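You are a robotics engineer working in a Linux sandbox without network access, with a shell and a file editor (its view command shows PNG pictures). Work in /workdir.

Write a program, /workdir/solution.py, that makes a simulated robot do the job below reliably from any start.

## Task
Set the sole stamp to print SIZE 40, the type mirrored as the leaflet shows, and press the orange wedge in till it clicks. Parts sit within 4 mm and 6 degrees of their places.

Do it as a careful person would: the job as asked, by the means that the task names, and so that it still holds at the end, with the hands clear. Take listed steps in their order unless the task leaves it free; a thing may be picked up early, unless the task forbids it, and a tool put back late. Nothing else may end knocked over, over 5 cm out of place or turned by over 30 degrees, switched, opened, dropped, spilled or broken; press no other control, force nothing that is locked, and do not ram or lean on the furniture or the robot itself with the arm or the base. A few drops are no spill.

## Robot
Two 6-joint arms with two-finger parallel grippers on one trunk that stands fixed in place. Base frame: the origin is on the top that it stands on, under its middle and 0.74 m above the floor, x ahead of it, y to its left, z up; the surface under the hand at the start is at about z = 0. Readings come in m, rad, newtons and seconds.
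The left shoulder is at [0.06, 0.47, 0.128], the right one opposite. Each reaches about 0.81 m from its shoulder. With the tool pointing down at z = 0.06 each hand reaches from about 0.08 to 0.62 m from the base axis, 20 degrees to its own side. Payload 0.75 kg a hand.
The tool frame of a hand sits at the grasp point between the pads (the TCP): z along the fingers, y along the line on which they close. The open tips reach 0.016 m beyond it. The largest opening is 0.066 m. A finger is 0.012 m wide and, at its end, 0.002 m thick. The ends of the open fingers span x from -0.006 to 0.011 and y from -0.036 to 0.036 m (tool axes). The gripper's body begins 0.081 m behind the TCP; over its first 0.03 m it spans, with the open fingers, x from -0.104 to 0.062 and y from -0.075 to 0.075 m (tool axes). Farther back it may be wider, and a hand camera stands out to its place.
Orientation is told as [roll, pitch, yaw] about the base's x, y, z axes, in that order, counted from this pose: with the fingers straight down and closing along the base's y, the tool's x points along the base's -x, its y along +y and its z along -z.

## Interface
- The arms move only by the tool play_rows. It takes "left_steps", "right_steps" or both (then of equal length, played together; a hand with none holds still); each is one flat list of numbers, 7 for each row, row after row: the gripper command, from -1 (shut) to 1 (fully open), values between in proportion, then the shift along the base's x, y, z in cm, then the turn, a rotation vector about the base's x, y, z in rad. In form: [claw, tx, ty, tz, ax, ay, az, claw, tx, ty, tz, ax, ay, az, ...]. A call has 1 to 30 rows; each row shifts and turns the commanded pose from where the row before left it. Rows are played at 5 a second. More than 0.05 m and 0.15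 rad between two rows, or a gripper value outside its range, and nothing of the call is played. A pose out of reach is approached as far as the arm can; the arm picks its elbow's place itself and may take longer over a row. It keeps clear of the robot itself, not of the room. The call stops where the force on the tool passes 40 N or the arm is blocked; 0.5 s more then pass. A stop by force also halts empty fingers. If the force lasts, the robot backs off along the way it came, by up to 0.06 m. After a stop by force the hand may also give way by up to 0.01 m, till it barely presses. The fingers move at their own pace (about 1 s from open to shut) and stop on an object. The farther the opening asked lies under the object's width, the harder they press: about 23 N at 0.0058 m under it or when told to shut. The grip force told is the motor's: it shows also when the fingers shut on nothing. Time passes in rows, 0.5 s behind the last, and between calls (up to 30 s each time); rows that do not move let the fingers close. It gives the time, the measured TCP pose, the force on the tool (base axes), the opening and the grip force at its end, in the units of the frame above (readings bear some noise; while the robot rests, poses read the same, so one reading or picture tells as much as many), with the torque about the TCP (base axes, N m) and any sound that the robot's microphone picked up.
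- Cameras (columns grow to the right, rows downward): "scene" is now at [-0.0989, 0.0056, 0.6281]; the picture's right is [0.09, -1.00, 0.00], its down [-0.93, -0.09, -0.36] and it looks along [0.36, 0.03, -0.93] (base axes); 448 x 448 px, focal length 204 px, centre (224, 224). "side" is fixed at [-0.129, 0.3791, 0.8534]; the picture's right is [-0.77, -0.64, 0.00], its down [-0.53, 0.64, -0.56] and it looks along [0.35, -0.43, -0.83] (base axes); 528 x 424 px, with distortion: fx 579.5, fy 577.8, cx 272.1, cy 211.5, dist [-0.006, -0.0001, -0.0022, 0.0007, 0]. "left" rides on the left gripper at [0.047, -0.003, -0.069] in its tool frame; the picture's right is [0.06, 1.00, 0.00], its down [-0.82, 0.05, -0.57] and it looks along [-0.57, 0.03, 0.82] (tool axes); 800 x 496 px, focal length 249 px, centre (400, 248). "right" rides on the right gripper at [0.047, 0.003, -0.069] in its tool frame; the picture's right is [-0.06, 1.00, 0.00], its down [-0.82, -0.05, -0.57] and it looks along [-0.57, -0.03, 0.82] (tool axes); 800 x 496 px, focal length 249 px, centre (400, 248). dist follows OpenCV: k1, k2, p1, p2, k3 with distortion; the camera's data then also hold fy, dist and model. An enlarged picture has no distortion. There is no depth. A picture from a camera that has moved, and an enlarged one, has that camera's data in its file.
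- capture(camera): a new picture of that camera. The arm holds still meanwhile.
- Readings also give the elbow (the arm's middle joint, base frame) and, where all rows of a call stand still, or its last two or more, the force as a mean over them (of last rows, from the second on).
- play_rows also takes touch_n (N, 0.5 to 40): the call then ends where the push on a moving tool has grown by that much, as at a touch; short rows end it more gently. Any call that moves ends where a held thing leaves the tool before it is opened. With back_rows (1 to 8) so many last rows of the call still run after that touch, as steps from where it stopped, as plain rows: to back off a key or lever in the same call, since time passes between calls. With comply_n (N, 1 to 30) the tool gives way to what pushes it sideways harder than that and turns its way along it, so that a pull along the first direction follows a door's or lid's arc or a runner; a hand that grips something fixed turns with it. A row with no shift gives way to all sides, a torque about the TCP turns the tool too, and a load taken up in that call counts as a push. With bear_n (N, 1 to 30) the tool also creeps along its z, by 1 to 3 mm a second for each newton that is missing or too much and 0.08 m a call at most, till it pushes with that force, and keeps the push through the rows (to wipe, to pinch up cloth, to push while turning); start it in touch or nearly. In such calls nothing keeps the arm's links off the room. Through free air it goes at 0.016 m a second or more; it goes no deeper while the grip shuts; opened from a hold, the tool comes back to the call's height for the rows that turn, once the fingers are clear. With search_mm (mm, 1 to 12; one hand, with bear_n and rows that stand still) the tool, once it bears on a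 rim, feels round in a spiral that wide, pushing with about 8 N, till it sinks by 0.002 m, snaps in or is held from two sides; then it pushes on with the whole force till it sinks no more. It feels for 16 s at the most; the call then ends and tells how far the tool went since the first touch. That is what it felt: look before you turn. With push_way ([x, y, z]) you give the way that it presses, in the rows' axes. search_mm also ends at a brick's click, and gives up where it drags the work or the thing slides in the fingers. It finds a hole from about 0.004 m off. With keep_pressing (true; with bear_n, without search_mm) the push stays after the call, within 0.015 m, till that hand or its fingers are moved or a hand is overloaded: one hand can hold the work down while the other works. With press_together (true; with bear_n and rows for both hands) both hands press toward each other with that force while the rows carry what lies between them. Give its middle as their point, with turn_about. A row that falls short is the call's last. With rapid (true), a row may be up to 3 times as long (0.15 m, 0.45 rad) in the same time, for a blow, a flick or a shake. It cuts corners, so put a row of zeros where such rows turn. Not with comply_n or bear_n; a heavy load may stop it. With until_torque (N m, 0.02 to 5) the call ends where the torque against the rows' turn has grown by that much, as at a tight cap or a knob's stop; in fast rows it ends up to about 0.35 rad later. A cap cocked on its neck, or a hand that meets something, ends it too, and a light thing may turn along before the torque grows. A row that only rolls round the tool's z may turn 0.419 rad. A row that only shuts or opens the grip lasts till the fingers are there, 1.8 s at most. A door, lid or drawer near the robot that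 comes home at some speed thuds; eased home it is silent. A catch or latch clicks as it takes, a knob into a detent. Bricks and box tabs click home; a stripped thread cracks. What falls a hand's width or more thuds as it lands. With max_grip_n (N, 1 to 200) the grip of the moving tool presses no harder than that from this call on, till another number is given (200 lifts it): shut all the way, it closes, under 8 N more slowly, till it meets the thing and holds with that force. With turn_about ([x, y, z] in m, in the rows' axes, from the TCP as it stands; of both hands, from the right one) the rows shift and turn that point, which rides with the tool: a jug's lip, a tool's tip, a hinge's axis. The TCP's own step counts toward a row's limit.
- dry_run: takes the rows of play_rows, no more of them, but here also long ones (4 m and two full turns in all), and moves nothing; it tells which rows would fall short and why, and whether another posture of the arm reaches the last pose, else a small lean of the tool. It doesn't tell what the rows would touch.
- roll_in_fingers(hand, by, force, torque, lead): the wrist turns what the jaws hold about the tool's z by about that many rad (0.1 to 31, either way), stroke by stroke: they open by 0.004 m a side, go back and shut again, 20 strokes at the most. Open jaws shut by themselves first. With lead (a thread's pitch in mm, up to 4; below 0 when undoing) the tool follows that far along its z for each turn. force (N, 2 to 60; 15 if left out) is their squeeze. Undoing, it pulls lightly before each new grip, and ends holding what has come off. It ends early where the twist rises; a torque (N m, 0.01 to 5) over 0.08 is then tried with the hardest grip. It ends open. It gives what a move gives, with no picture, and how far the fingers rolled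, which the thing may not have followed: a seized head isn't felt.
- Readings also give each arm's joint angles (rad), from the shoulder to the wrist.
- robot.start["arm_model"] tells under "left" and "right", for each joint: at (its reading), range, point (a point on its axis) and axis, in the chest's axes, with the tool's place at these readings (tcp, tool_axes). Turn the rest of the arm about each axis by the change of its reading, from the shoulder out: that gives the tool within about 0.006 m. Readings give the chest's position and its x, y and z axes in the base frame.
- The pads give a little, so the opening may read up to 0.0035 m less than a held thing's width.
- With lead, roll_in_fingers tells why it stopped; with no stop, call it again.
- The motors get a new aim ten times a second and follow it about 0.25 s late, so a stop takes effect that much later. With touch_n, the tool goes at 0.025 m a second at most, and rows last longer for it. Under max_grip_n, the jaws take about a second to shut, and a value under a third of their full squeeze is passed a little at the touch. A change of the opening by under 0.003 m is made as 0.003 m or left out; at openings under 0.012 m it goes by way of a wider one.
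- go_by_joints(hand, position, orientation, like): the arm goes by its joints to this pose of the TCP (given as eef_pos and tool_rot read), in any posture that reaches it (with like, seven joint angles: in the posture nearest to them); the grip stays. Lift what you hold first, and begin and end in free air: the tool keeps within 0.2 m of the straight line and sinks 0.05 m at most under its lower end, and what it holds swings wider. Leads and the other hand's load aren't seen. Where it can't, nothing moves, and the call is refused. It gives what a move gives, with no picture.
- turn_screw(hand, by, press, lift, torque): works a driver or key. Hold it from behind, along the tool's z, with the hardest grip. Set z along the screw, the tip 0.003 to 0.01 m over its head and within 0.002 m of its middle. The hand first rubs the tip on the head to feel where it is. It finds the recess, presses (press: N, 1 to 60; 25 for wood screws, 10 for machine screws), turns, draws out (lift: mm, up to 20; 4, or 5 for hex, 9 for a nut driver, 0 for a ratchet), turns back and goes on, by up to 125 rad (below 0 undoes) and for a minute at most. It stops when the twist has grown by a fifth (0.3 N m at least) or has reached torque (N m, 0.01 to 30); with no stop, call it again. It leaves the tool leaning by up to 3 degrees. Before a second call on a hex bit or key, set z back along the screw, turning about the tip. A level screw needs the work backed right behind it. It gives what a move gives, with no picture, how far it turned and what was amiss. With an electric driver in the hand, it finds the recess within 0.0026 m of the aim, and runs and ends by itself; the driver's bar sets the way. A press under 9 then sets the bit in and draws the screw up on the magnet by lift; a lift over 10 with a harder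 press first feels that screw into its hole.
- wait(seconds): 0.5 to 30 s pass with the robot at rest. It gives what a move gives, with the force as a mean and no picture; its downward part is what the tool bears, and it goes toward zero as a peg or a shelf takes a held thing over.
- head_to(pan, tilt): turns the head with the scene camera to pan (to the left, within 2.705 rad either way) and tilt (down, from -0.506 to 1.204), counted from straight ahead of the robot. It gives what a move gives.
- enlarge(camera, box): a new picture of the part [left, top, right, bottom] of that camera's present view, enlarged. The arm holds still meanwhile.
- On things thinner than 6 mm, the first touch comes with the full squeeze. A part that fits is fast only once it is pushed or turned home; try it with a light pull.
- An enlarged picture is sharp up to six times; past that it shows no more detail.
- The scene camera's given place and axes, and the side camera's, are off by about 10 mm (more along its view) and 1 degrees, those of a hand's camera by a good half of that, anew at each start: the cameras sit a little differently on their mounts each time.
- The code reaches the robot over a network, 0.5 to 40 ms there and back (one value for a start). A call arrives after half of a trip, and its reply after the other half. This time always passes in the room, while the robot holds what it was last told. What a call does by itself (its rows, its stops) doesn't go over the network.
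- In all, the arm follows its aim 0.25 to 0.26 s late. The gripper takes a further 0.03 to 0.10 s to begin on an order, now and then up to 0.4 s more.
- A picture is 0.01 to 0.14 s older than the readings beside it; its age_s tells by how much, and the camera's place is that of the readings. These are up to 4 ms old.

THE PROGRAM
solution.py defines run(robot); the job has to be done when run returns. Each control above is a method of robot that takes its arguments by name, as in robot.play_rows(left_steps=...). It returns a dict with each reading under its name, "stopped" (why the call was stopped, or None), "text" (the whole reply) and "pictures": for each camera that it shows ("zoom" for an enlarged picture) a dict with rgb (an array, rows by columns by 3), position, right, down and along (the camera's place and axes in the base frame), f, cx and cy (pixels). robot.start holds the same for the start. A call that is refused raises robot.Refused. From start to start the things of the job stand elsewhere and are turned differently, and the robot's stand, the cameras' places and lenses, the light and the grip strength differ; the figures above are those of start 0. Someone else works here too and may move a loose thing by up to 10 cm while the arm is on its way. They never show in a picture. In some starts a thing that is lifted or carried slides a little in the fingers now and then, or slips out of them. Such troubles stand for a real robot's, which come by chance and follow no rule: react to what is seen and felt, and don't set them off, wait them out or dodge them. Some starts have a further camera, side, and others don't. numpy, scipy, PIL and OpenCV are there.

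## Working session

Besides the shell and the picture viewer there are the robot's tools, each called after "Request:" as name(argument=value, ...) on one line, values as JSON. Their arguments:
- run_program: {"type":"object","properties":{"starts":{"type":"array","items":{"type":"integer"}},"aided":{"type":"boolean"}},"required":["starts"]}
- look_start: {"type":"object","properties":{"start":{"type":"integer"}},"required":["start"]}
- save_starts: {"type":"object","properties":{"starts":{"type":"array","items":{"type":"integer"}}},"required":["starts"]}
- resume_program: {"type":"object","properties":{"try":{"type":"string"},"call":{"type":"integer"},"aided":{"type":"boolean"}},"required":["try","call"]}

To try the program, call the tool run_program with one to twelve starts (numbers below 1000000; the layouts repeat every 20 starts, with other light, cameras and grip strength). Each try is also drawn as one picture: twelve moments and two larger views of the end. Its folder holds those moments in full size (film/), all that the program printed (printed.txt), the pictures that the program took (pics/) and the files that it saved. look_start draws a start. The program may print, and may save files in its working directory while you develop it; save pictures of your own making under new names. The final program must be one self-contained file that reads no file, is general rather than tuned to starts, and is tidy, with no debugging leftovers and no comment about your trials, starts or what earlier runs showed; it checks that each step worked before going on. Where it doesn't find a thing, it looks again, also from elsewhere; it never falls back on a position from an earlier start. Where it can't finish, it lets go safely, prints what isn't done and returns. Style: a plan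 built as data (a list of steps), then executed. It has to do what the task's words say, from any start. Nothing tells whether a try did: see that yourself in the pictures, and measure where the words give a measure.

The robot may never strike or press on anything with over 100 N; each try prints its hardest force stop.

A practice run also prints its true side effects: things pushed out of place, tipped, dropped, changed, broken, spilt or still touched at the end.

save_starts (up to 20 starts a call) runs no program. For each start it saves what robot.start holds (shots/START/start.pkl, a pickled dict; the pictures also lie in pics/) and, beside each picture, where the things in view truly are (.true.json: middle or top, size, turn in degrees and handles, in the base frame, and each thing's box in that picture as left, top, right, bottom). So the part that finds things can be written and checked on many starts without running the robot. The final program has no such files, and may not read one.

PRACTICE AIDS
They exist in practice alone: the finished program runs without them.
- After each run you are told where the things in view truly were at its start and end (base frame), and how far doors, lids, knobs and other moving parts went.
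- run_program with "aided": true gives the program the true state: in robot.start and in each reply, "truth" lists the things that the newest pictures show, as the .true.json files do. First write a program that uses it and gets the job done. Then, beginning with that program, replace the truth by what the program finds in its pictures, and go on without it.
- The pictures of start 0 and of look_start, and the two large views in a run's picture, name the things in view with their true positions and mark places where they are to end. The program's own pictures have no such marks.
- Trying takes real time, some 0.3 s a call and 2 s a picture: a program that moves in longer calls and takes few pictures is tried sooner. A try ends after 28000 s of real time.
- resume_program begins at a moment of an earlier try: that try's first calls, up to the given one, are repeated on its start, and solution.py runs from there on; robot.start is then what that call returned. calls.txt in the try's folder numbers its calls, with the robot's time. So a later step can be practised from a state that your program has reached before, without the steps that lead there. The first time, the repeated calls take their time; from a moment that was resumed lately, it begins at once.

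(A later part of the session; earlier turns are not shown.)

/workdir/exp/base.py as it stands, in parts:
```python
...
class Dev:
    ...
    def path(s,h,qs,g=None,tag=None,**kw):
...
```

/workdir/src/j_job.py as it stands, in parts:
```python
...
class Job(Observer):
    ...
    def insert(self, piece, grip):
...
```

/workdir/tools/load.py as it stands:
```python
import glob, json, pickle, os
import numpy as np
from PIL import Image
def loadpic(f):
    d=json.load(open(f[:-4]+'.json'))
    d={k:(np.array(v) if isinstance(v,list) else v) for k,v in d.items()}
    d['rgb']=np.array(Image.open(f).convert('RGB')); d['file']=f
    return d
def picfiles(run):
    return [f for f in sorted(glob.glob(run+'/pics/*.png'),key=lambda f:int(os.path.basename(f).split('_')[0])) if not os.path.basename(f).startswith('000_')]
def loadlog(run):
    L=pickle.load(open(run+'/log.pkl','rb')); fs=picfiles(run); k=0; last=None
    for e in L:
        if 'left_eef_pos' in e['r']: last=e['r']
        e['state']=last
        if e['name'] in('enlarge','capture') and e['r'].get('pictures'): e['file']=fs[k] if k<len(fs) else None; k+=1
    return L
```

Request:
run_program(starts=[0,1,3,4,5,7], aided=true)

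```text
start 0: the program ran to its end; ended at 4844 s after 1660 calls; force stops 0; side effects: none; picture: runs/010_start0/film.png
truly, at the start (base frame, m): type holder middle [0.247, 0.021, 0.014], turned -174.0 degrees; letter z type middle [0.318, -0.286, 0.021], turned -66.0 degrees; letter s type middle [0.232, -0.171, 0.021], turned -139.0 degrees; letter e type middle [0.269, -0.257, 0.021], turned -38.0 degrees; letter i type middle [0.273, -0.114, 0.006], turned -82.0 degrees; figure four type middle [0.272, 0.352, 0.013], turned -26.0 degrees; figure nought type middle [0.317, 0.337, 0.008], turned 158.0 degrees; type spacer middle [0.238, 0.239, 0.02], turned -95.0 degrees; lock wedge middle [0.313, 0.164, 0.016], turned -11.0 degrees; figure seven type middle [0.277, 0.22, 0.021], turned -90.0 degrees; letter r type middle [0.277, -0.22, 0.021], turned -90.0 degrees; figure three type middle [0.205, 0.274, 0.021], turned -90.0 degrees; figure board middle [0.235, 0.22, 0.004], turned -90.0 degrees; letter l type middle [0.205, -0.22, 0.021], turned -90.0 degrees; letter board middle [0.235, -0.22, 0.004], turned -90.0 degrees; stamp leaflet middle [0.499, 0.051, 0.133], turned -81.0 degrees
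truly, at the end (base frame, m): type holder middle [0.247, 0.021, 0.014], turned -174.0 degrees; letter z type middle [0.24, 0.035, 0.029], turned 7.0 degrees; letter s type middle [0.212, 0.032, 0.029], turned 7.0 degrees; letter e type middle [0.255, 0.037, 0.029], turned -174.0 degrees; letter i type middle [0.226, 0.033, 0.029], turned 7.0 degrees; figure four type middle [0.282, 0.039, 0.029], turned -174.0 degrees; figure nought type middle [0.299, 0.04, 0.029], turned -174.0 degrees; type spacer middle [0.267, 0.037, 0.028], turned 6.0 degrees; lock wedge middle [0.313, 0.164, 0.016], turned -11.0 degrees; figure three type middle [0.205, 0.274, 0.021], turned -90.0 degrees; figure seven type middle [0.277, 0.22, 0.021], turned -90.0 degrees; figure board middle [0.235, 0.22, 0.004], turned -90.0 degrees; letter l type middle [0.205, -0.22, 0.021], turned -90.0 degrees; letter r type middle [0.277, -0.22, 0.021], turned -90.0 degrees; letter board middle [0.235, -0.22, 0.004], turned -90.0 degrees; folded blue t-shirt middle [0.204, 0.788, 0.037], turned -89.0 degrees
Trouble: the row is not as it should be
Trouble: the spacer is nowhere to be seen
Trouble: the spacer is nowhere to be seen
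Trouble: the spacer is nowhere to be seen
Trouble: the spacer is nowhere to be seen
Trouble: the spacer is nowhere to be seen
Trouble: the spacer is nowhere to be seen
Trouble: the spacer is nowhere to be seen
Trouble: the spacer is nowhere to be seen
Trouble: the spacer is nowhere to be seen
Trouble: the spacer is nowhere to be seen
Trouble: the spacer is nowhere to be seen
Trouble: the spacer is nowhere to be seen
Trouble: the spacer is nowhere to be seen
Trouble: the spacer is nowhere to be seen
Trouble: the spacer is nowhere to be seen
Not done: set the spacer into the holder; check the type; set the wedge into the holder; press the wedge in till it clicks; check the locked row
cpu 410

start 1: the program ran to its end; ended at 778 s after 298 calls; force stops 0; side effects: none; picture: runs/010_start1/film.png
truly, at the start (base frame, m): type holder middle [0.268, 0.001, 0.014], turned -96.0 degrees; letter z type middle [0.2, -0.1, 0.011], turned 171.0 degrees; letter s type middle [0.16, -0.26, 0.021], turned 177.0 degrees; letter e type middle [0.219, -0.179, 0.021], turned 87.0 degrees; letter i type middle [0.325, -0.342, 0.011], turned 10.0 degrees; figure four type middle [0.198, 0.337, 0.013], turned 10.0 degrees; figure nought type middle [0.302, 0.168, 0.021], turned -45.0 degrees; type spacer middle [0.245, 0.288, 0.02], turned -89.0 degrees; lock wedge middle [0.142, 0.226, 0.014], turned -180.0 degrees; stamp leaflet middle [0.471, -0.075, 0.133], turned -89.0 degrees; letter r type middle [0.277, -0.22, 0.021], turned -90.0 degrees; figure seven type middle [0.277, 0.22, 0.021], turned -90.0 degrees; letter l type middle [0.205, -0.22, 0.021], turned -90.0 degrees; letter board middle [0.235, -0.22, 0.004], turned -90.0 degrees; figure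 board middle [0.235, 0.22, 0.004], turned -90.0 degrees; figure three type middle [0.205, 0.274, 0.021], turned -90.0 degrees
truly, at the end (base frame, m): type holder middle [0.268, 0.001, 0.014], turned -96.0 degrees; letter z type middle [0.252, -0.003, 0.029], turned -96.0 degrees; letter s type middle [0.249, -0.031, 0.029], turned -96.0 degrees; letter e type middle [0.254, 0.012, 0.029], turned -96.0 degrees; letter i type middle [0.251, -0.017, 0.029], turned 84.0 degrees; figure four type middle [0.256, 0.039, 0.029], turned -96.0 degrees; figure nought type middle [0.258, 0.055, 0.029], turned 84.0 degrees; type spacer middle [0.255, 0.024, 0.028], turned -96.0 degrees; lock wedge middle [0.247, -0.049, 0.033], turned 84.0 degrees; figure three type middle [0.205, 0.274, 0.021], turned -90.0 degrees; letter l type middle [0.205, -0.22, 0.021], turned -90.0 degrees; letter r type middle [0.277, -0.22, 0.021], turned -90.0 degrees; figure seven type middle [0.277, 0.22, 0.021], turned -90.0 degrees; letter board middle [0.235, -0.22, 0.004], turned -90.0 degrees; figure board middle [0.235, 0.22, 0.004], turned -90.0 degrees; folded blue t-shirt middle [0.204, 0.788, 0.037], turned -89.0 degrees
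Done: the type is set and the wedge has clicked in.
cpu 100

start 3: the program ran to its end; ended at 429 s after 187 calls; force stops 0; side effects: none; picture: runs/010_start3/film.png
truly, at the start (base frame, m): type holder middle [0.194, 0.082, 0.014], turned 177.0 degrees; letter z type middle [0.165, -0.181, 0.021], turned -159.0 degrees; letter s type middle [0.344, -0.13, 0.008], turned -35.0 degrees; letter e type middle [0.177, -0.108, 0.021], turned -110.0 degrees; letter i type middle [0.161, -0.225, 0.021], turned 131.0 degrees; figure four type middle [0.191, 0.406, 0.013], turned -178.0 degrees; figure nought type middle [0.34, 0.212, 0.008], turned -52.0 degrees; type spacer middle [0.234, 0.275, 0.02], turned 178.0 degrees; lock wedge middle [0.314, 0.356, 0.011], turned 7.0 degrees; letter r type middle [0.277, -0.17, 0.021], turned -90.0 degrees; figure seven type middle [0.267, 0.273, 0.021], turned -83.0 degrees; stamp leaflet middle [0.484, 0.133, 0.133], turned -91.0 degrees; letter l type middle [0.205, -0.17, 0.021], turned -90.0 degrees; letter board middle [0.235, -0.17, 0.004], turned -90.0 degrees; figure board middle [0.225, 0.268, 0.004], turned -83.0 degrees; figure three type middle [0.189, 0.318, 0.021], turned -83.0 degrees
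truly, at the end (base frame, m): type holder middle [0.194, 0.082, 0.014], turned 177.0 degrees; letter z type middle [0.165, -0.181, 0.021], turned -159.0 degrees; letter s type middle [0.344, -0.13, 0.008], turned -35.0 degrees; letter e type middle [0.177, -0.108, 0.021], turned -110.0 degrees; letter i type middle [0.161, -0.225, 0.021], turned 131.0 degrees; figure four type middle [0.191, 0.406, 0.013], turned -178.0 degrees; figure nought type middle [0.248, 0.094, 0.029], turned -3.0 degrees; type spacer middle [0.234, 0.275, 0.02], turned 178.0 degrees; lock wedge middle [0.314, 0.356, 0.011], turned 7.0 degrees; figure three type middle [0.189, 0.318, 0.021], turned -83.0 degrees; figure board middle [0.225, 0.268, 0.004], turned -83.0 degrees; figure seven type middle [0.267, 0.273, 0.021], turned -83.0 degrees; letter l type middle [0.205, -0.17, 0.021], turned -90.0 degrees; letter r type middle [0.277, -0.17, 0.021], turned -90.0 degrees; letter board middle [0.235, -0.17, 0.004], turned -90.0 degrees; stamp leaflet middle [0.484, 0.133, 0.133], turned -91.0 degrees
Trouble: the fingers met something on their way down to the 4
Trouble: the fingers met something on their way down to the 4
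Trouble: the fingers met something on their way down to the 4
Trouble: row 1 steps farther than a row can; nothing moved
Trouble: row 1 steps farther than a row can; nothing moved
Trouble: row 1 steps farther than a row can; nothing moved
Trouble: row 1 steps farther than a row can; nothing moved
Trouble: row 1 steps farther than a row can; nothing moved
Trouble: row 1 steps farther than a row can; nothing moved
Trouble: row 1 steps farther than a row can; nothing moved
Trouble: row 1 steps farther than a row can; nothing moved
Trouble: row 1 steps farther than a row can; nothing moved
Trouble: row 1 steps farther than a row can; nothing moved
Trouble: row 1 steps farther than a row can; nothing moved
Trouble: row 1 steps farther than a row can; nothing moved
Trouble: row 1 steps farther than a row can; nothing moved
Trouble: row 1 steps farther than a row can; nothing moved
Trouble: row 1 steps farther than a row can; nothing moved
Trouble: row 1 steps farther than a row can; nothing moved
Trouble: row 1 steps farther than a row can; nothing moved
Not done: set the 4 into the holder; set the spacer into the holder; set the E into the holder; set the Z into the holder; set the I into the holder; set the S into the holder; check the type; set the wedge into the holder; press the wedge in till it clicks; check the locked row; take the hands clear
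cpu 108

start 4: the program ran to its end; ended at 823 s after 331 calls; force stops 0; side effects: none; picture: runs/010_start4/film.png
truly, at the start (base frame, m): type holder middle [0.317, -0.005, 0.014], turned 122.0 degrees; letter z type middle [0.452, -0.222, 0.009], turned 61.0 degrees; letter s type middle [0.416, -0.153, 0.021], turned -64.0 degrees; letter e type middle [0.302, -0.332, 0.007], turned -170.0 degrees; letter i type middle [0.286, -0.142, 0.021], turned -130.0 degrees; figure four type middle [0.305, 0.22, 0.021], turned -90.0 degrees; figure nought type middle [0.264, 0.21, 0.021], turned 61.0 degrees; type spacer middle [0.375, 0.34, 0.012], turned -44.0 degrees; lock wedge middle [0.239, 0.255, 0.012], turned -180.0 degrees; letter l type middle [0.305, -0.22, 0.021], turned -90.0 degrees; letter r type middle [0.377, -0.22, 0.021], turned -90.0 degrees; letter board middle [0.335, -0.22, 0.004], turned -90.0 degrees; figure three type middle [0.305, 0.274, 0.021], turned -90.0 degrees; figure seven type middle [0.377, 0.22, 0.021], turned -90.0 degrees; figure board middle [0.335, 0.22, 0.004], turned -90.0 degrees; stamp leaflet middle [0.591, 0.059, 0.133], turned -79.0 degrees
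truly, at the end (base frame, m): type holder middle [0.317, -0.005, 0.014], turned 122.0 degrees; letter z type middle [0.326, 0.009, 0.029], turned 122.0 degrees; letter s type middle [0.312, 0.033, 0.029], turned -58.0 degrees; letter e type middle [0.334, -0.005, 0.029], turned 122.0 degrees; letter i type middle [0.319, 0.021, 0.029], turned -58.0 degrees; figure four type middle [0.349, -0.027, 0.029], turned 122.0 degrees; figure nought type middle [0.358, -0.042, 0.029], turned 122.0 degrees; type spacer middle [0.341, -0.015, 0.028], turned -58.0 degrees; lock wedge middle [0.303, 0.047, 0.034], turned -58.0 degrees; figure three type middle [0.305, 0.274, 0.021], turned -90.0 degrees; letter l type middle [0.305, -0.22, 0.021], turned -90.0 degrees; letter board middle [0.335, -0.22, 0.004], turned -90.0 degrees; letter r type middle [0.377, -0.22, 0.021], turned -90.0 degrees; figure board middle [0.335, 0.22, 0.004], turned -90.0 degrees; figure seven type middle [0.377, 0.22, 0.021], turned -90.0 degrees
Trouble: the row is not as it should be
Trouble: the row is not as it should be
Trouble: the row is not as it should be
Trouble: the row is not as it should be
Trouble: the row is not as it should be
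Trouble: the row is not as it should be
Not done: press the wedge in till it clicks; check the locked row
cpu 170

start 5: the program ran to its end; ended at 327 s after 182 calls; force stops 0; side effects: st space is still touched; picture: runs/010_start5/film.png
truly, at the start (base frame, m): type holder middle [0.237, 0.006, 0.014], turned 151.0 degrees; letter z type middle [0.228, -0.187, 0.021], turned -95.0 degrees; letter s type middle [0.279, -0.297, 0.021], turned 172.0 degrees; letter e type middle [0.319, -0.201, 0.021], turned 80.0 degrees; letter i type middle [0.159, -0.18, 0.021], turned 123.0 degrees; figure four type middle [0.262, 0.348, 0.013], turned 169.0 degrees; figure nought type middle [0.307, 0.277, 0.021], turned -51.0 degrees; type spacer middle [0.171, 0.334, 0.005], turned 124.0 degrees; lock wedge middle [0.151, 0.217, 0.016], turned -152.0 degrees; stamp leaflet middle [0.476, 0.106, 0.133], turned -85.0 degrees; figure seven type middle [0.277, 0.22, 0.021], turned -90.0 degrees; figure board middle [0.235, 0.22, 0.004], turned -90.0 degrees; letter r type middle [0.277, -0.22, 0.021], turned -90.0 degrees; figure three type middle [0.205, 0.274, 0.021], turned -90.0 degrees; letter l type middle [0.205, -0.22, 0.021], turned -90.0 degrees; letter board middle [0.235, -0.22, 0.004], turned -90.0 degrees
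truly, at the end (base frame, m): type holder middle [0.237, 0.006, 0.014], turned 151.0 degrees; letter z type middle [0.228, -0.187, 0.021], turned -95.0 degrees; letter s type middle [0.279, -0.297, 0.021], turned 172.0 degrees; letter e type middle [0.319, -0.201, 0.021], turned 80.0 degrees; letter i type middle [0.159, -0.18, 0.021], turned 123.0 degrees; figure four type middle [0.276, 0.002, 0.029], turned 151.0 degrees; figure nought type middle [0.29, -0.007, 0.029], turned -29.0 degrees; type spacer middle [-0.023, 0.217, 0.039], turned -76.0 degrees; lock wedge middle [0.151, 0.217, 0.016], turned -152.0 degrees; figure three type middle [0.205, 0.274, 0.021], turned -90.0 degrees; figure board middle [0.235, 0.22, 0.004], turned -90.0 degrees; figure seven type middle [0.277, 0.22, 0.021], turned -90.0 degrees; letter l type middle [0.205, -0.22, 0.021], turned -90.0 degrees; letter r type middle [0.277, -0.22, 0.021], turned -90.0 degrees; letter board middle [0.235, -0.22, 0.004], turned -90.0 degrees
 a row can; nothing moved
Trouble: row 1 steps farther than a row can; nothing moved
Trouble: row 1 steps farther than a row can; nothing moved
Trouble: row 1 steps farther than a row can; nothing moved
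Trouble: row 13 steps farther than a row can; nothing moved
Trouble: row 1 steps farther than a row can; nothing moved
Trouble: row 1 steps farther than a row can; nothing moved
Trouble: row 1 steps farther than a row can; nothing moved
Trouble: row 13 steps farther than a row can; nothing moved
Trouble: row 1 steps farther than a row can; nothing moved
Trouble: row 1 steps farther than a row can; nothing moved
Trouble: row 1 steps farther than a row can; nothing moved
Trouble: row 13 steps farther than a row can; nothing moved
Trouble: row 1 steps farther than a row can; nothing moved
Trouble: row 1 steps farther than a row can; nothing moved
Trouble: row 1 steps farther than a row can; nothing moved
Trouble: row 13 steps farther than a row can; nothing moved
Trouble: row 1 steps farther than a row can; nothing moved
Trouble: row 1 steps farther than a row can; nothing moved
Trouble: row 1 steps farther than a row can; nothing moved
Trouble: row 13 steps farther than a row can; nothing moved
Trouble: row 1 steps farther than a row can; nothing moved
Trouble: row 1 steps farther than a row can; nothing moved
Trouble: row 1 steps farther than a row can; nothing moved
Trouble: row 13 steps farther than a row can; nothing moved
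Trouble: row 1 steps farther than a row can; nothing moved
Trouble: row 1 steps farther than a row can; nothing moved
Trouble: row 1 steps farther than a row can; nothing moved
Trouble: row 13 steps farther than a row can; nothing moved
Trouble: row 1 steps farther than a row can; nothing moved
Trouble: row 1 steps farther than a row can; nothing moved
Trouble: row 1 steps farther than a row can; nothing moved
Trouble: row 13 steps farther than a row can; nothing moved
Trouble: row 1 steps farther than a row can; nothing moved
Trouble: row 1 steps farther than a row can; nothing moved
Trouble: row 1 steps farther than a row can; nothing moved
Trouble: row 1 steps farther than a row can; nothing moved
Trouble: row 13 steps farther than a row can; nothing moved
Not done: set the spacer into the holder; set the E into the holder; set the Z into the holder; set the I into the holder; set the S into the holder; check the type; set the wedge into the holder; press the wedge in till it clicks; check the locked row; take the hands clear
cpu 58

start 7: the program ran to its end; ended at 398 s after 120 calls; force stops 0; side effects: none; picture: runs/010_start7/film.png
truly, at the start (base frame, m): type holder middle [0.334, 0.092, 0.014], turned 178.0 degrees; letter z type middle [0.273, -0.21, 0.021], turned 1.0 degrees; letter s type middle [0.447, -0.18, 0.008], turned -27.0 degrees; letter e type middle [0.258, -0.251, 0.021], turned -101.0 degrees; letter i type middle [0.381, -0.048, 0.006], turned -3.0 degrees; figure four type middle [0.262, 0.338, 0.021], turned 13.0 degrees; figure nought type middle [0.29, 0.199, 0.021], turned -22.0 degrees; type spacer middle [0.374, 0.391, 0.012], turned 13.0 degrees; lock wedge middle [0.335, 0.208, 0.016], turned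 146.0 degrees; letter r type middle [0.377, -0.17, 0.021], turned -90.0 degrees; letter l type middle [0.305, -0.17, 0.021], turned -90.0 degrees; letter board middle [0.335, -0.17, 0.004], turned -90.0 degrees; figure seven type middle [0.377, 0.27, 0.021], turned -90.0 degrees; figure board middle [0.335, 0.27, 0.004], turned -90.0 degrees; figure three type middle [0.305, 0.324, 0.021], turned -90.0 degrees; stamp leaflet middle [0.602, 0.039, 0.133], turned -93.0 degrees
truly, at the end (base frame, m): type holder middle [0.334, 0.092, 0.014], turned 178.0 degrees; letter z type middle [0.273, -0.21, 0.021], turned 1.0 degrees; letter s type middle [0.447, -0.18, 0.008], turned -27.0 degrees; letter e type middle [0.258, -0.251, 0.021], turned -101.0 degrees; letter i type middle [0.381, -0.048, 0.006], turned -3.0 degrees; figure four type middle [0.262, 0.338, 0.021], turned 13.0 degrees; figure nought type middle [0.29, 0.199, 0.021], turned -22.0 degrees; type spacer middle [0.374, 0.391, 0.012], turned 13.0 degrees; lock wedge middle [0.335, 0.208, 0.016], turned 146.0 degrees; figure three type middle [0.305, 0.324, 0.021], turned -90.0 degrees; figure board middle [0.335, 0.27, 0.004], turned -90.0 degrees; figure seven type middle [0.377, 0.27, 0.021], turned -90.0 degrees; letter l type middle [0.305, -0.17, 0.021], turned -90.0 degrees; letter board middle [0.335, -0.17, 0.004], turned -90.0 degrees; letter r type middle [0.377, -0.17, 0.021], turned -90.0 degrees
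Trouble: the right camera saw too few landmarks
Trouble: the right camera saw too few landmarks
Trouble: the right camera saw too few landmarks
Trouble: the right camera saw too few landmarks
Not done: calibrate the cameras and arms; set the 0 into the holder; set the 4 into the holder; set the spacer into the holder; set the E into the holder; set the Z into the holder; set the I into the holder; set the S into the holder; check the type; set the wedge into the holder; press the wedge in till it clicks; check the locked row
cpu 52
```

```bash
cd /workdir; echo ---7; head -22 runs/010_start7/trace.txt | cut -c1-150; echo ---3; grep -v "survey\|sight\|errors" runs/010_start3/trace.txt | cut -c1-210 | sed -n '28,62p'
```

```text
---7
[5] sight head Holder 0.84 1.00 [0. 0. 0. 0. 0. 0.]
[5] sight head Board 0.80 1.00 [0. 0. 0. 0. 0. 0.]
[5] sight head Board 0.73 1.00 [0. 0. 0. 0. 0. 0.] chi 1.8
[6]   gap 43.0 asked 43 force 0.0
[7] sight left fingers 0.99 1.00 [ -3.3   0.6   6.3 -12.6   2.5 -10.2] chi 1.8
[10] sight left Board 0.95 0.85 [ -0.6  -5.1   1.2 -29.3  39.   36.3] chi 1.8
[14] sight left Board 0.95 0.92 [-0.5  0.3  0.   3.1  4.4 -0.3] chi 1.7
[16] sight left Holder 0.89 0.93 [  2.1  -0.6   0.1   4.3 -10.4  -1.1] chi 1.8
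[19] sight left Holder 0.82 1.00 [ 1.3 -0.2 -0.  -2.3 -6.4  7.8] chi 1.8
[22] sight left Holder 0.89 1.00 [ 1.5 -0.5  1.1  9.  -1.   2.3] chi 1.9
[23]   gap 43.0 asked 43 force 0.0
[24] sight right fingers 0.98 0.93 [-10.8   4.9  12.1   2.2   9.8   9.9] chi 1.9
[28] sight right Board 1.00 0.77 [ -1.8  -2.6  -0.4 -11.5 -25.6 -32.3] chi 1.9
[31] sight right Board 0.95 0.79 [  2.7   0.8  -0.6   2.9 -11.3  -1.4] chi 1.9
[31] TROUBLE the right camera saw too few landmarks
[31] LETGO None
[34] sight head Holder 0.82 1.00 [0. 0. 0. 0. 0. 0.]
[34] sight head Board 0.78 1.00 [0. 0. 0. 0. 0. 0.]
[34] sight head Board 0.74 1.00 [0. 0. 0. 0. 0. 0.] chi 1.4
[35]   gap 43.0 asked 43 force 0.1
[36] sight left fingers 0.98 1.00 [ -3.1   0.7   6.4 -12.9   1.7  -9.8] chi 1.4
[39] sight left Board 0.95 0.86 [ -1.6  -4.3   1.4 -30.2  39.7  36. ] chi 1.4
---3
[71] PLAN 0 left down [356.  204.    7.5] up[1 0 0] lean0.0 hd172.7 pitch 35 tip [1.5 0.  1. ] open 36 cost 6.0
[74] examined 0 [355.2 203.7   6.8] up[1 0 0] lean0.9 hd113.7 0:x+1=0.54 S:x+1=0.16 E:x-1=-0.03 moved [-0.1  1.2  2.2 74.4 29.1 -1.1] ERR[ 4.2 -2.3 -1.2] tilt 91/90 
[77]   settled [-0.  -1.2  0.9 -3.3 -1.7 -1.9]
[78]   contact glide miss [ 0.4  0.2  1.  -1.6 -3.1  8.3] F [0.2 0.1 4. ]
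[78]   settled [ 0.4  0.2  1.  -1.6 -3.1  8.3]
[79]   gap 21.0 asked 0 force 32.8
[82]   load [-0.2  0.  -0.1 -1.8 10.6 -7.9] gap 21.0 ERR[ 3.9 -1.6  0. ] tilt 89/89
[83]   settled [-0.5 -0.4 -1.  -2.4  2.9  1.3]
[84]   contact glide miss [-0.4 -1.9  1.8 -6.5 -2.  -7.7] F [ 0.1 -0.9  6.1]
[85]   gap 36.1 asked 36 force 0.0
[86] PLAN 0 left down [356. 204.  13.] up[0 0 1] lean0.0 hd109.3 pitch 52 tip [0. 0. 1.] open 36 cost 2.1
[88] examined 0 [356.1 201.5   7.7] up[1 0 0] lean0.5 hd160.5 0:x+1=0.64 S:x+1=0.08 S:x-1=-0.07 moved [  0.4  -0.6   0.2  -3.1  -9.  -12.4] ERR[ 5.1 -2.5 -0.3] tilt 91/90 
[91]   settled [ 0.4 -0.   0.1 -4.4  0.2  3.5]
[92]   contact glide miss [ 0.6  1.2 -0.6  1.  -1.7  5.8] F [1.1 0.3 3.7]
[92]   settled [ 0.6  1.2 -0.6  1.  -1.7  5.8]
[93]   gap 21.0 asked 0 force 32.7
[97]   load [ 1.1 -0.  -0.5  0.9 11.2 -4.7] gap 21.0 ERR[ 3.5 -1.4  0.2] tilt 1/1
[99]   settled [ 0.1 -1.5  1.5 -6.7  4.3 -0.3]
[100]   contact glide miss [ 0.3 -1.1  1.6 -4.4  1.9 -3. ] F [-0.4 -0.2  4.7]
[101]   gap 35.9 asked 36 force 0.0
[102] PLAN 0 left slot pitch 20 tip [0. 0. 3.] open 36 cost 2.5
[104] examined 0 [356.  203.4  11.9] up[0 0 1] lean0.7 hd109.0 0:z+1=0.68 S:z+1=-0.17 0:z-1=-0.41 moved [-0.3  0.5 -1.1  7.3 10.6 -5.3] ERR[ 4.  -1.6 -1.1] tilt 1/0 
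[107]   settled [ 0.2  0.  -0.4 -0.3 -1.7 -8.2]
[108]   contact glide miss [-0.4 -0.3 -1.1  2.9  4.4 -7.7] F [ 0.8 -0.2  3.4]
[108]   settled [-0.4 -0.3 -1.1  2.9  4.4 -7.7]
[109]   gap 21.0 asked 0 force 32.5
[114]   load [ -0.6  -0.   -0.9   4.1 -82.4  -5.3] gap 21.0 ERR[ 2.1 -1.7 -0.2] tilt 4/1
[114]   holder moved [ 0.  -0.6 -0.1 -0.6 -2.4  0.8]
[115]   settled [-0.2 -0.5 -0.3  1.5  4.6 -0.7]
[116]   load [ -0.1  -0.   -0.    1.9 -10.4  -1.3] gap 21.0 ERR[ 2.4 -2.7 -0.3] tilt 1/5
[116]   holder moved [-0.2 -0.3  0.3 -0.4  5.9  0.1]
[116]   settled [-0.2 -0.2 -0.3  3.6  9.1  1.1]
[117]   contact glide miss [ 0.1  0.4  0.1 -2.5 -2.4 -2.8] F [1.7 0.1 3.1]
[117]   settled [ 0.1  0.4  0.1 -2.5 -2.4 -2.8]
[118]   contact glide miss [-4.8 -0.1 -0.3  3.8  0.5 -4.8] F [-5.8 10.6  2.1]
```

```bash
cd /workdir && echo ---5; grep -v "sight\|errors" runs/010_start5/trace.txt | cut -c1-210 | grep -n -B22 -A12 -m1 TROUBLE; echo ---4;  grep -A24 -m1 CHECK runs/010_start4/trace.txt | cut -c1-250
```

```text
---5
48-[77]   settled [ 1.4 -1.3  0.4  0.5 -1.5 -2.5]
49-[78]   contact glide miss [-2.9  1.1  0.1 11.9  3.6 -4.5] F [-6.9 12.1 -1. ]
50-[79]   gap 32.1 asked 32 force 0.1
51-[81]   holder moved [-0.1 -0.1 -0.1  2.3 -4.  -0.2]
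52-[81] examined 4 [276.9   4.4  26.6] up[0 0 1] lean0.5 hd151.2 4:z+1=0.81 3:z-1=-0.17 3:z-1=-0.17 moved [-0.1  0.8 -2.1  0.3  9.2 -2.7] ERR[ 0.9  2.4 -2.4] tilt 1/0 inholder [ 1.6 -0.6 -1.1] up[0 0 1] lean0.5 hd
53-[81] PLAN spacer left down [176. 336.   5.] up[-1  0  0] lean0.0 hd-50.6 pitch 15 tip [0.5 0.  1. ] open 36 cost 3.6
54-[84] examined spacer [172.1 336.6   5.1] up[-1  0  0] lean0.1 hd110.1 spacer:x-1=0.96 spacer:x+1=0.57 spacer:x-1=0.46 moved [-0.9 -0.7  0.8  0.5  6.6  1.2] ERR[1.1 2.6 0.1] tilt 90/90 
55-[86]   settled [-0.2 -0.   1.5 -3.8 -0.4 -2.1]
56-[87]   TEXT ["left hand out of reach, approached as far as the arm can: row 4 (row 4: the arm would meet the robot's body; short by 0.003 m and 0.0 rad)", "left joints allow a turn about the tool's z of: [0.175
57-[87]   contact glide miss [-0.9  0.2  4.6  1.7  2.8 -6.8] F [1.7 2.2 3.7]
58-[89]   settled [-1.1  0.4  3.5  4.1  5.5  1.2]
59-[90]   gap 20.8 asked 0 force 33.5
60-[93]   load [-0.7 -0.   0.2 -6.2 -0.4 -2.5] gap 20.8 ERR[1.7 1.8 0.3] tilt 91/91
61-[95]   settled [-1.3  0.2 -0.6  1.8  2.6 -1.1]
62-[96]   contact glide miss [-0.2 -0.1  1.3  1.6  1.6  2.2] F [-1.1  1.5 11.9]
63-[97]   gap 35.7 asked 36 force 0.1
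64-[98] PLAN spacer left down [176.  336.   11.5] up[0 0 1] lean0.0 hd61.9 pitch 44 tip [-2.  0.  1.] open 36 cost 2.2
65-[101] examined spacer [175.5 336.4   4.1] up[-1  0  0] lean1.7 hd65.9 spacer:x-1=0.87 spacer:x-1=0.56 spacer:x-1=0.55 moved [ -0.3   0.5  -0.9  26.4 -11.9   4.3] ERR[ 0.5  2.4 -0.9] tilt 89/90 
66-[102]   settled [-0.2  0.7 -0.8  0.9  1.7 -0.5]
67-[103]   contact glide miss [-0.2 -0.  -0.2 -2.5 -2.3 -0.5] F [1.2 0.  2.9]
68-[103]   settled [-0.2 -0.  -0.2 -2.5 -2.3 -0.5]
69-[104]   gap 20.8 asked 0 force 32.6
70:[105] TROUBLE the left arm stopped: stopped in row 6 (left hand): the held thing left the tool; the commanded pose is now the measured one
71-[105] LETGO ('spacer', 0.0)
72-[106]   back_off [175.3 337.1  75.6]
73-[107]   gap 0.0 asked 0 force 25.9
74-[111]   survey spacer [187.4 345.    5.1] up[-1  0  0] lean0.4 hd-3.6 spacer:x-1=0.91 spacer:x-1=0.61 spacer:x+1=0.54 True ERR[2.4 3.  0.1] tilt 90/90
75-[111] PLAN spacer left down [188.  348.   11.5] up[0 0 1] lean0.0 hd33.2 pitch 38 tip [-2.  0.  1.] open 36 cost 1.1
76-[113] examined spacer [186.1 345.    3.1] up[-1  0  0] lean1.9 hd52.9 spacer:x-1=0.96 spacer:x+1=0.53 spacer:x-1=0.53 moved [ -1.3  -0.1  -2.   26.9 -13.7   0.6] ERR[ 1.1  3.  -1.9] tilt 88/90 
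77-[114]   settled [ 0.4  0.5  1.3  2.9 -8.2 -2.3]
78-[115]   contact glide miss [-1.7  1.4  0.5  4.   3.7  1.4] F [ 0.4 -1.   2.6]
79-[117]   settled [-0.8  0.7 -0.1  3.1  2.1 -0.5]
80-[118]   gap 20.8 asked 0 force 33.2
81-[122]   load [ 0.8 -0.1 -0.8 -0.7 21.7 -1.9] gap 20.8 ERR[2.  1.6 0.4] tilt 70/71
82-[123] LETGO ('spacer', 0.0208)
---4
[200] CHECK ('0', '4', 'spacer', 'E', 'Z', 'I', 'S')
[205]   holder moved [-0.3 -0.2  0.3 -7.1 11.6 -2.1]
[205] examined 0 [358.9 -43.1  28.3] up[0 0 1] lean0.6 hd121.7 0:z+1=0.90 S:z+1=-0.02 R:z-1=-0.11 moved [  0.6  -0.6  -0.6   5.9 -26.4   3.5] ERR[ 0.9 -2.1 -0.7] tilt 1/0 inholder [-0.3 -0.6  0.2] up[0 0 1] lean1.0 hd0.2
[205] examined 4 [350.6 -27.9  26.1] up[0 0 1] lean3.3 hd122.4 4:z+1=0.88 4:z+1=-0.13 4:z-1=-0.17 moved [  1.4   0.9  -2.1  70.2 -24.6  16.8] ERR[ 2.6 -0.9 -2.9] tilt 3/0 inholder [-0.  -1.3 -2. ] up[0 0 1] lean3.7 hd0.9
[205] examined spacer [342.3 -16.6  27.1] up[0 0 1] lean1.0 hd121.1 spacer:z+1=0.98 spacer:y-1=0.53 spacer:y+1=0.49 moved [  0.4  -0.2   0.8   4.3 -31.8 -13.1] ERR[ 1.3 -1.6 -0.9] tilt 1/0 inholder [-0.6 -0.2 -1.1] up[0 0 1] lean1.3 hd-0.4
[205] examined E [335.3  -6.1  27.6] up[0 0 1] lean1.4 hd121.7 E:z+1=0.65 E:z+1=0.01 Z:z-1=-0.02 moved [  0.5  -0.5   0.6 -25.3  -0.1  -0.9] ERR[ 1.3 -1.1 -1.4] tilt 1/0 inholder [ 0.   0.3 -0.5] up[0 0 1] lean1.0 hd0.1
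[205] examined Z [327.4   8.1  26.8] up[0 0 1] lean2.1 hd122.1 Z:z+1=0.60 4:z-1=0.17 4:z-1=0.17 moved [ 0.9  0.  -0.   3.6 -8.5 10.2] ERR[ 1.4  0.1 -2.2] tilt 2/0 inholder [ 0.7 -0.4 -1.4] up[0 0 1] lean2.1 hd0.6
[205] examined R [318.7  24.   29.7] up[-1  0  0] lean2.2 hd27.8 R:x-1=0.54 R:x+1=0.54 R:x-1=0.53 moved [   -0.8     4.5     1.6 -1126.2  1891.2 -2200.8] ERR[-58.3 244.    8.7] tilt 90/0 
[205] examined S [312.9  32.2  26.9] up[0 0 1] lean2.6 hd121.4 S:z+1=0.71 R:z-1=-0.15 R:z-1=-0.15 moved [  0.8   0.5  -1.3   9.7 -18.6  -2. ] ERR[ 0.9  0.2 -2.1] tilt 3/0 inholder [ 1.4 -0.7 -1.2] up[0 0 1] lean2.7 hd-0.1
[205] TROUBLE the row is not as it should be
[205] LETGO None
[208]   holder moved [ -7.4  -3.2  -0.1   3.2  -6.3 -67.5]
[209] CHECK ('0', '4', 'spacer', 'E', 'Z', 'I', 'S')
[212]   holder moved [ 7.3  3.2 -0.3 -8.6  2.  67.3]
[212] examined 0 [359.2 -43.   28.3] up[0 0 1] lean2.1 hd122.0 0:z+1=0.77 S:z+1=0.07 Z:z-1=-0.06 moved [  0.4   0.    0.   -4.9 -20.5   5.3] ERR[ 1.2 -2.  -0.7] tilt 2/0 inholder [-0.6 -0.9  0.2] up[0 0 1] lean2.1 hd0.5
[212] examined 4 [350.8 -27.6  25.7] up[0 0 1] lean4.5 hd122.7 4:z+1=0.85 4:z-1=-0.11 4:z-1=-0.11 moved [  0.4   0.3  -0.2  19.4 -13.3   5.2] ERR[ 2.8 -0.6 -3.3] tilt 5/0 inholder [ 0.  -1.9 -2.2] up[0 0 1] lean5.0 hd1.2
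[212] examined spacer [342.3 -16.5  26.7] up[0 0 1] lean1.4 hd121.0 spacer:z+1=0.85 spacer:y-1=0.52 spacer:y+1=0.52 moved [ 0.2  0.1 -0.1 17.7 -4.4 -0.8] ERR[ 1.3 -1.5 -1.3] tilt 1/0 inholder [-0.5 -0.4 -1.1] up[0 0 1] lean1.7 hd-0.5
[212] examined E [334.9  -6.1  27.9] up[0 0 1] lean1.3 hd121.6 E:z+1=0.75 L:z+1=0.06 S:z+1=-0.02 moved [-0.2  0.   0.7  4.6  0.6 -0.9] ERR[ 0.9 -1.1 -1.1] tilt 1/0 inholder [0.1 0.4 0.2] up[0 0 1] lean0.9 hd0.1
[212] examined Z [328.2   8.6  24.5] up[0 0 1] lean1.7 hd122.3 Z:z+1=0.64 3:z+1=-0.08 4:z-1=-0.10 moved [  1.    0.6  -1.8   5.1 -18.8   2.3] ERR[ 2.2  0.6 -4.5] tilt 2/0 inholder [ 0.7 -1.5 -3.1] up[0 0 1] lean2.2 hd0.8
[212] examined R [317.9  25.   29.7] up[-1  0  0] lean2.8 hd29.3 R:x-1=0.76 R:x+1=0.76 R:x-1=0.68 moved [   -2.      5.8     1.9 -1101.4  1884.  -2223.2] ERR[-59.1 245.    8.7] tilt 90/0 
[212] examined S [313.1  32.4  25.7] up[0 0 1] lean2.3 hd121.5 S:z+1=0.73 4:z-1=-0.14 4:z-1=-0.14 moved [  0.4   0.2  -0.5   0.2 -19.    1.2] ERR[ 1.1  0.4 -3.3] tilt 2/0 inholder [ 1.4 -1.1 -1.7] up[0 0 1] lean2.8 hd-0.0
[212] TROUBLE the row is not as it should be
[212] LETGO None
[215] SEARCH I
[217] CHECK ('0', '4', 'spacer', 'E', 'Z', 'I', 'S')
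```

```bash
cd /workdir && grep -v "survey\|sight\|errors" runs/010_start3/trace.txt | cut -c1-230 | sed -n '66,100p'; echo; grep -v "survey\|sight\|errors" runs/010_start3/trace.txt | cut -c1-200 | sed -n '2,27p' | grep -E 'PLAN|exam|TEXT|insp'; python3 - <<'EOF'
import sys; sys.path.insert(0,'/workdir/tools')
from load import *
for run,ns in (('runs/010_start5',range(118,124)),('runs/010_start3',range(140,160))):
    L=loadlog(run)
    for n in ns:
        r=L[n]['r']
        if L[n]['name']=='play_rows': print(n,r['left_joint angles'],r['left_eef_pos'],[l[:150] for l in r['text'].split('\n') if 'short' in l or 'stopp' in l])
EOF
```

```text
[121] PLAN 4 left slot pitch 0 tip [0. 0. 3.] open 36 cost 0.0
[124] examined 4 [195.4 405.9  10.4] up[0 0 1] lean0.2 hd-177.6 4:z+1=0.62 4:z-1=-0.02 4:z-1=-0.02 moved [ 1.1  0.1 -2.1 -0.3 -2.5  6.3] ERR[ 4.4 -0.1 -2.6] tilt 0/0 
[125]   settled [-1.1  0.1 -1.6  7.9 11.3 -6.1]
[126]   TEXT ["left hand out of reach, approached as far as the arm can: row 2 (row 2: the arm would meet the robot's body; short by 0.004 m and 0.0 rad)", "left joints allow a turn about the tool's z of: [0.873, 0.0]"]
[126]   contact glide miss [-0.7  0.1 10.4  8.7 13.4 -5.1] F [ 0.4 -1.7  2.4]
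[126] TROUBLE the fingers met something on their way down to the 4
[126] LETGO None
[129] PLAN 4 left slot pitch 0 tip [0. 0. 3.] open 36 cost 0.0
[131] examined 4 [195.6 405.8  10.8] up[0 0 1] lean0.1 hd-177.8 4:z+1=0.64 4:z+1=-0.01 4:z-1=-0.02 moved [ 0.2 -0.   0.4  1.  -0.9 -2.7] ERR[ 4.6 -0.2 -2.2] tilt 0/0 
[134]   settled [-0.2  0.8 -0.3  0.9  1.5  1.8]
[135]   TEXT ["left hand out of reach, approached as far as the arm can: row 4 (row 4: the arm would meet the robot's body; short by 0.004 m and 0.0 rad)", "left joints allow a turn about the tool's z of: [0.873, 0.0]"]
[135]   contact glide miss [-1.1  0.8 12.4  0.9  2.5 -2.2] F [0.7 0.1 3.2]
[135] TROUBLE the fingers met something on their way down to the 4
[135] LETGO None
[138] PLAN 4 left slot pitch 0 tip [0. 0. 3.] open 36 cost 0.0
[140] examined 4 [195.4 405.9  11.4] up[0 0 1] lean0.2 hd-177.5 4:z+1=0.70 4:z-1=0.05 4:z-1=0.05 moved [-0.2  0.   0.5  4.6 -1.   4.2] ERR[ 4.4 -0.1 -1.6] tilt 0/0 
[141]   TEXT ["left hand out of reach, approached as far as the arm can: row 1 (row 1: the arm would meet the robot's body; short by 0.005 m and 0.017 rad)", "left joints allow a turn about the tool's z of: [0.873, 0.0]"]
[142]   TEXT ["left hand out of reach, approached as far as the arm can: row 1 (row 1: the arm would meet the robot's body; short by 0.01 m and 0.017 rad)", "left joints allow a turn about the tool's z of: [0.873, 0.0]"]
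[143]   TEXT ["left hand out of reach, approached as far as the arm can: row 3 (row 3: the arm would meet the robot's body; short by 0.004 m and 0.0 rad)", "left joints allow a turn about the tool's z of: [0.873, 0.0]"]
[143]   settled [-18.8   7.9  37.4   3.1  34.3  -7.9]
[144]   TEXT ["left hand out of reach, approached as far as the arm can: row 1 (row 1: the arm would meet the robot's body; short by 0.021 m and 0.035 rad)", "left joints allow a turn about the tool's z of: [0.873, 0.0]"]
[144]   contact glide miss [-18.8   7.8  54.5   1.1  35.   -8.9] F [-0.8 -1.  -1.7]
[144] TROUBLE the fingers met something on their way down to the 4
[144] LETGO None
[144] LETGO None
[144] LETGO None
[144] PLAN 4 left slot pitch 0 tip [0. 0. 3.] open 36 cost 0.0
[144] LETGO None
[145]   TEXT ["left hand out of reach, approached as far as the arm can: row 1 (row 1: the arm would meet the robot's body; short by 0.02 m and 0.017 rad)", "left joints allow a turn about the tool's z of: [0.873, 0.0]"]
[146] PLAN 4 left slot pitch 0 tip [0. 0. 3.] open 36 cost 0.0
[146] LETGO None
[147]   TEXT ["left hand out of reach, approached as far as the arm can: row 1 (row 1: the arm would meet the robot's body; short by 0.029 m and 0.035 rad)", "left joints allow a turn about the tool's z of: [0.873, 0.0]"]
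[148] PLAN 4 left slot pitch 0 tip [0. 0. 3.] open 36 cost 0.0
[148] LETGO None
[149]   TEXT ["left hand out of reach, approached as far as the arm can: row 1 (row 1: the arm would meet the robot's body; short by 0.03 m and 0.035 rad)", "left joints allow a turn about the tool's z of: [0.873, 0.0]"]

[41] inspect 0
[43] examined 0 [343.7 210.9   7. ] up[1 0 0] lean0.9 hd-49.8 0:x+1=0.86 S:x+1=0.68 E:x+1=0.65 moved [-0.1 -0.5  0.9 13.6  1.4 -2.5] ERR[ 3.7 -1.1 -1. ] tilt 91/90 
[43] PLAN 0 left down [356.  204.    7.5] up[1 0 0] lean0.0 hd160.2 pitch 1 tip [-2.5  0.   1. ] open 36 cost 0.7
[46] examined 0 [342.5 211.3   5. ] up[1 0 0] lean1.5 hd-40.1 0:x+1=0.78 E:x+1=0.61 E:x-1=0.61 moved [-1.2  0.4 -2.1  4.8  9.8 -4. ] ERR[ 2.5 -0.7 -3. ] tilt 91/90 
[56] PLAN 0 left down [356.  204.    7.5] up[1 0 0] lean0.0 hd-109.8 pitch 30 tip [-2.5 -6.   0. ] open 40 cost 7.5
[58] examined 0 [356.7 204.3   6.7] up[1 0 0] lean0.7 hd56.1 0:x+1=0.81 E:x+1=0.58 E:x-1=0.58 moved [  0.9   0.2  -0.8 -10.6   7.  -11.9] ERR[ 3.7 -1.7 -1.3] tilt 91/90 
[68] PLAN 0 left down [356. 204.  13.] up[0 0 1] lean0.0 hd-160.0 pitch 38 tip [3. 0. 5.] open 36 cost 4.2
[71] examined 0 [355.3 202.5   4.6] up[1 0 0] lean5.4 hd111.7 0:x+1=0.79 E:x+1=0.62 E:x-1=0.62 moved [ -0.5  -1.2  -2.9 -87.8 -35.6 -10.9] ERR[ 4.3 -3.5 -3.4] tilt 95/90 
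118 [0.209, 0.045, 0.0, 2.492, 0.541, 1.134, 0.456] [0.2005, 0.3449, 0.0205] []
119 [0.208, -0.162, 0.0, 2.421, 0.501, 1.381, 0.586] [0.1992, 0.3444, 0.0863] []
120 [0.628, -0.202, 0.0, 2.438, 0.164, 1.457, 1.171] [0.1467, 0.367, 0.0809] ["left hand out of reach, approached as far as the arm can: row 14 (row 14: the arm would meet the robot's body; short by 0.005 m and 0.07 rad)"]
121 [0.672, -0.192, 0.0, 2.468, 0.152, 1.37, 1.194] [0.1472, 0.3627, 0.0663] []
123 [1.424, -0.349, 0.0, 2.779, 1.351, 0.586, -0.202] [-0.0117, 0.217, 0.0616] []
141 [0.426, -0.635, 0.0, 2.642, 0.005, 1.161, 0.52] [0.184, 0.4127, 0.0785] ["left hand out of reach, approached as far as the arm can: row 1 (row 1: the arm would meet the robot's body; short by 0.005 m and 0.017 rad)"]
142 [0.426, -0.634, 0.0, 2.642, 0.005, 1.159, 0.52] [0.1842, 0.4126, 0.0782] ["left hand out of reach, approached as far as the arm can: row 1 (row 1: the arm would meet the robot's body; short by 0.01 m and 0.017 rad)"]
143 [0.424, -0.654, 0.0, 2.63, 0.009, 1.216, 0.513] [0.1779, 0.4152, 0.0844] ["left hand out of reach, approached as far as the arm can: row 3 (row 3: the arm would meet the robot's body; short by 0.004 m and 0.0 rad)"]
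144 [0.424, -0.654, 0.0, 2.63, 0.009, 1.216, 0.513] [0.1779, 0.4151, 0.0844] ["left hand out of reach, approached as far as the arm can: row 1 (row 1: the arm would meet the robot's body; short by 0.021 m and 0.035 rad)"]
145 [0.424, -0.654, 0.0, 2.63, 0.009, 1.216, 0.513] [0.178, 0.4151, 0.0845] ["left hand out of reach, approached as far as the arm can: row 1 (row 1: the arm would meet the robot's body; short by 0.02 m and 0.017 rad)"]
147 [0.424, -0.654, 0.0, 2.63, 0.009, 1.216, 0.513] [0.1783, 0.415, 0.0847] ["left hand out of reach, approached as far as the arm can: row 1 (row 1: the arm would meet the robot's body; short by 0.029 m and 0.035 rad)"]
149 [0.424, -0.654, 0.0, 2.63, 0.009, 1.216, 0.511] [0.1786, 0.4147, 0.0849] ["left hand out of reach, approached as far as the arm can: row 1 (row 1: the arm would meet the robot's body; short by 0.03 m and 0.035 rad)"]
151 [0.422, -0.656, 0.0, 2.628, 0.009, 1.216, 0.511] [0.1787, 0.4147, 0.085] ["left hand out of reach, approached as far as the arm can: row 1 (row 1: the arm would meet the robot's body; short by 0.032 m and 0.035 rad)"]
153 [0.422, -0.656, 0.0, 2.628, 0.009, 1.215, 0.511] [0.1788, 0.4147, 0.0851] ["left hand out of reach, approached as far as the arm can: row 1 (row 1: the arm would meet the robot's body; short by 0.034 m and 0.035 rad)"]
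155 [0.422, -0.656, 0.0, 2.628, 0.009, 1.215, 0.511] [0.1789, 0.4146, 0.0852] ["left hand out of reach, approached as far as the arm can: row 1 (row 1: the arm would meet the robot's body; short by 0.037 m and 0.035 rad)"]
157 [0.422, -0.656, 0.0, 2.628, 0.009, 1.215, 0.511] [0.179, 0.4146, 0.0852] ["left hand out of reach, approached as far as the arm can: row 1 (row 1: the arm would meet the robot's body; short by 0.039 m and 0.035 rad)"]
159 [0.422, -0.656, 0.0, 2.628, 0.009, 1.215, 0.511] [0.179, 0.4146, 0.0853] ["left hand out of reach, approached as far as the arm can: row 1 (row 1: the arm would meet the robot's body; short by 0.039 m and 0.035 rad)"]
```

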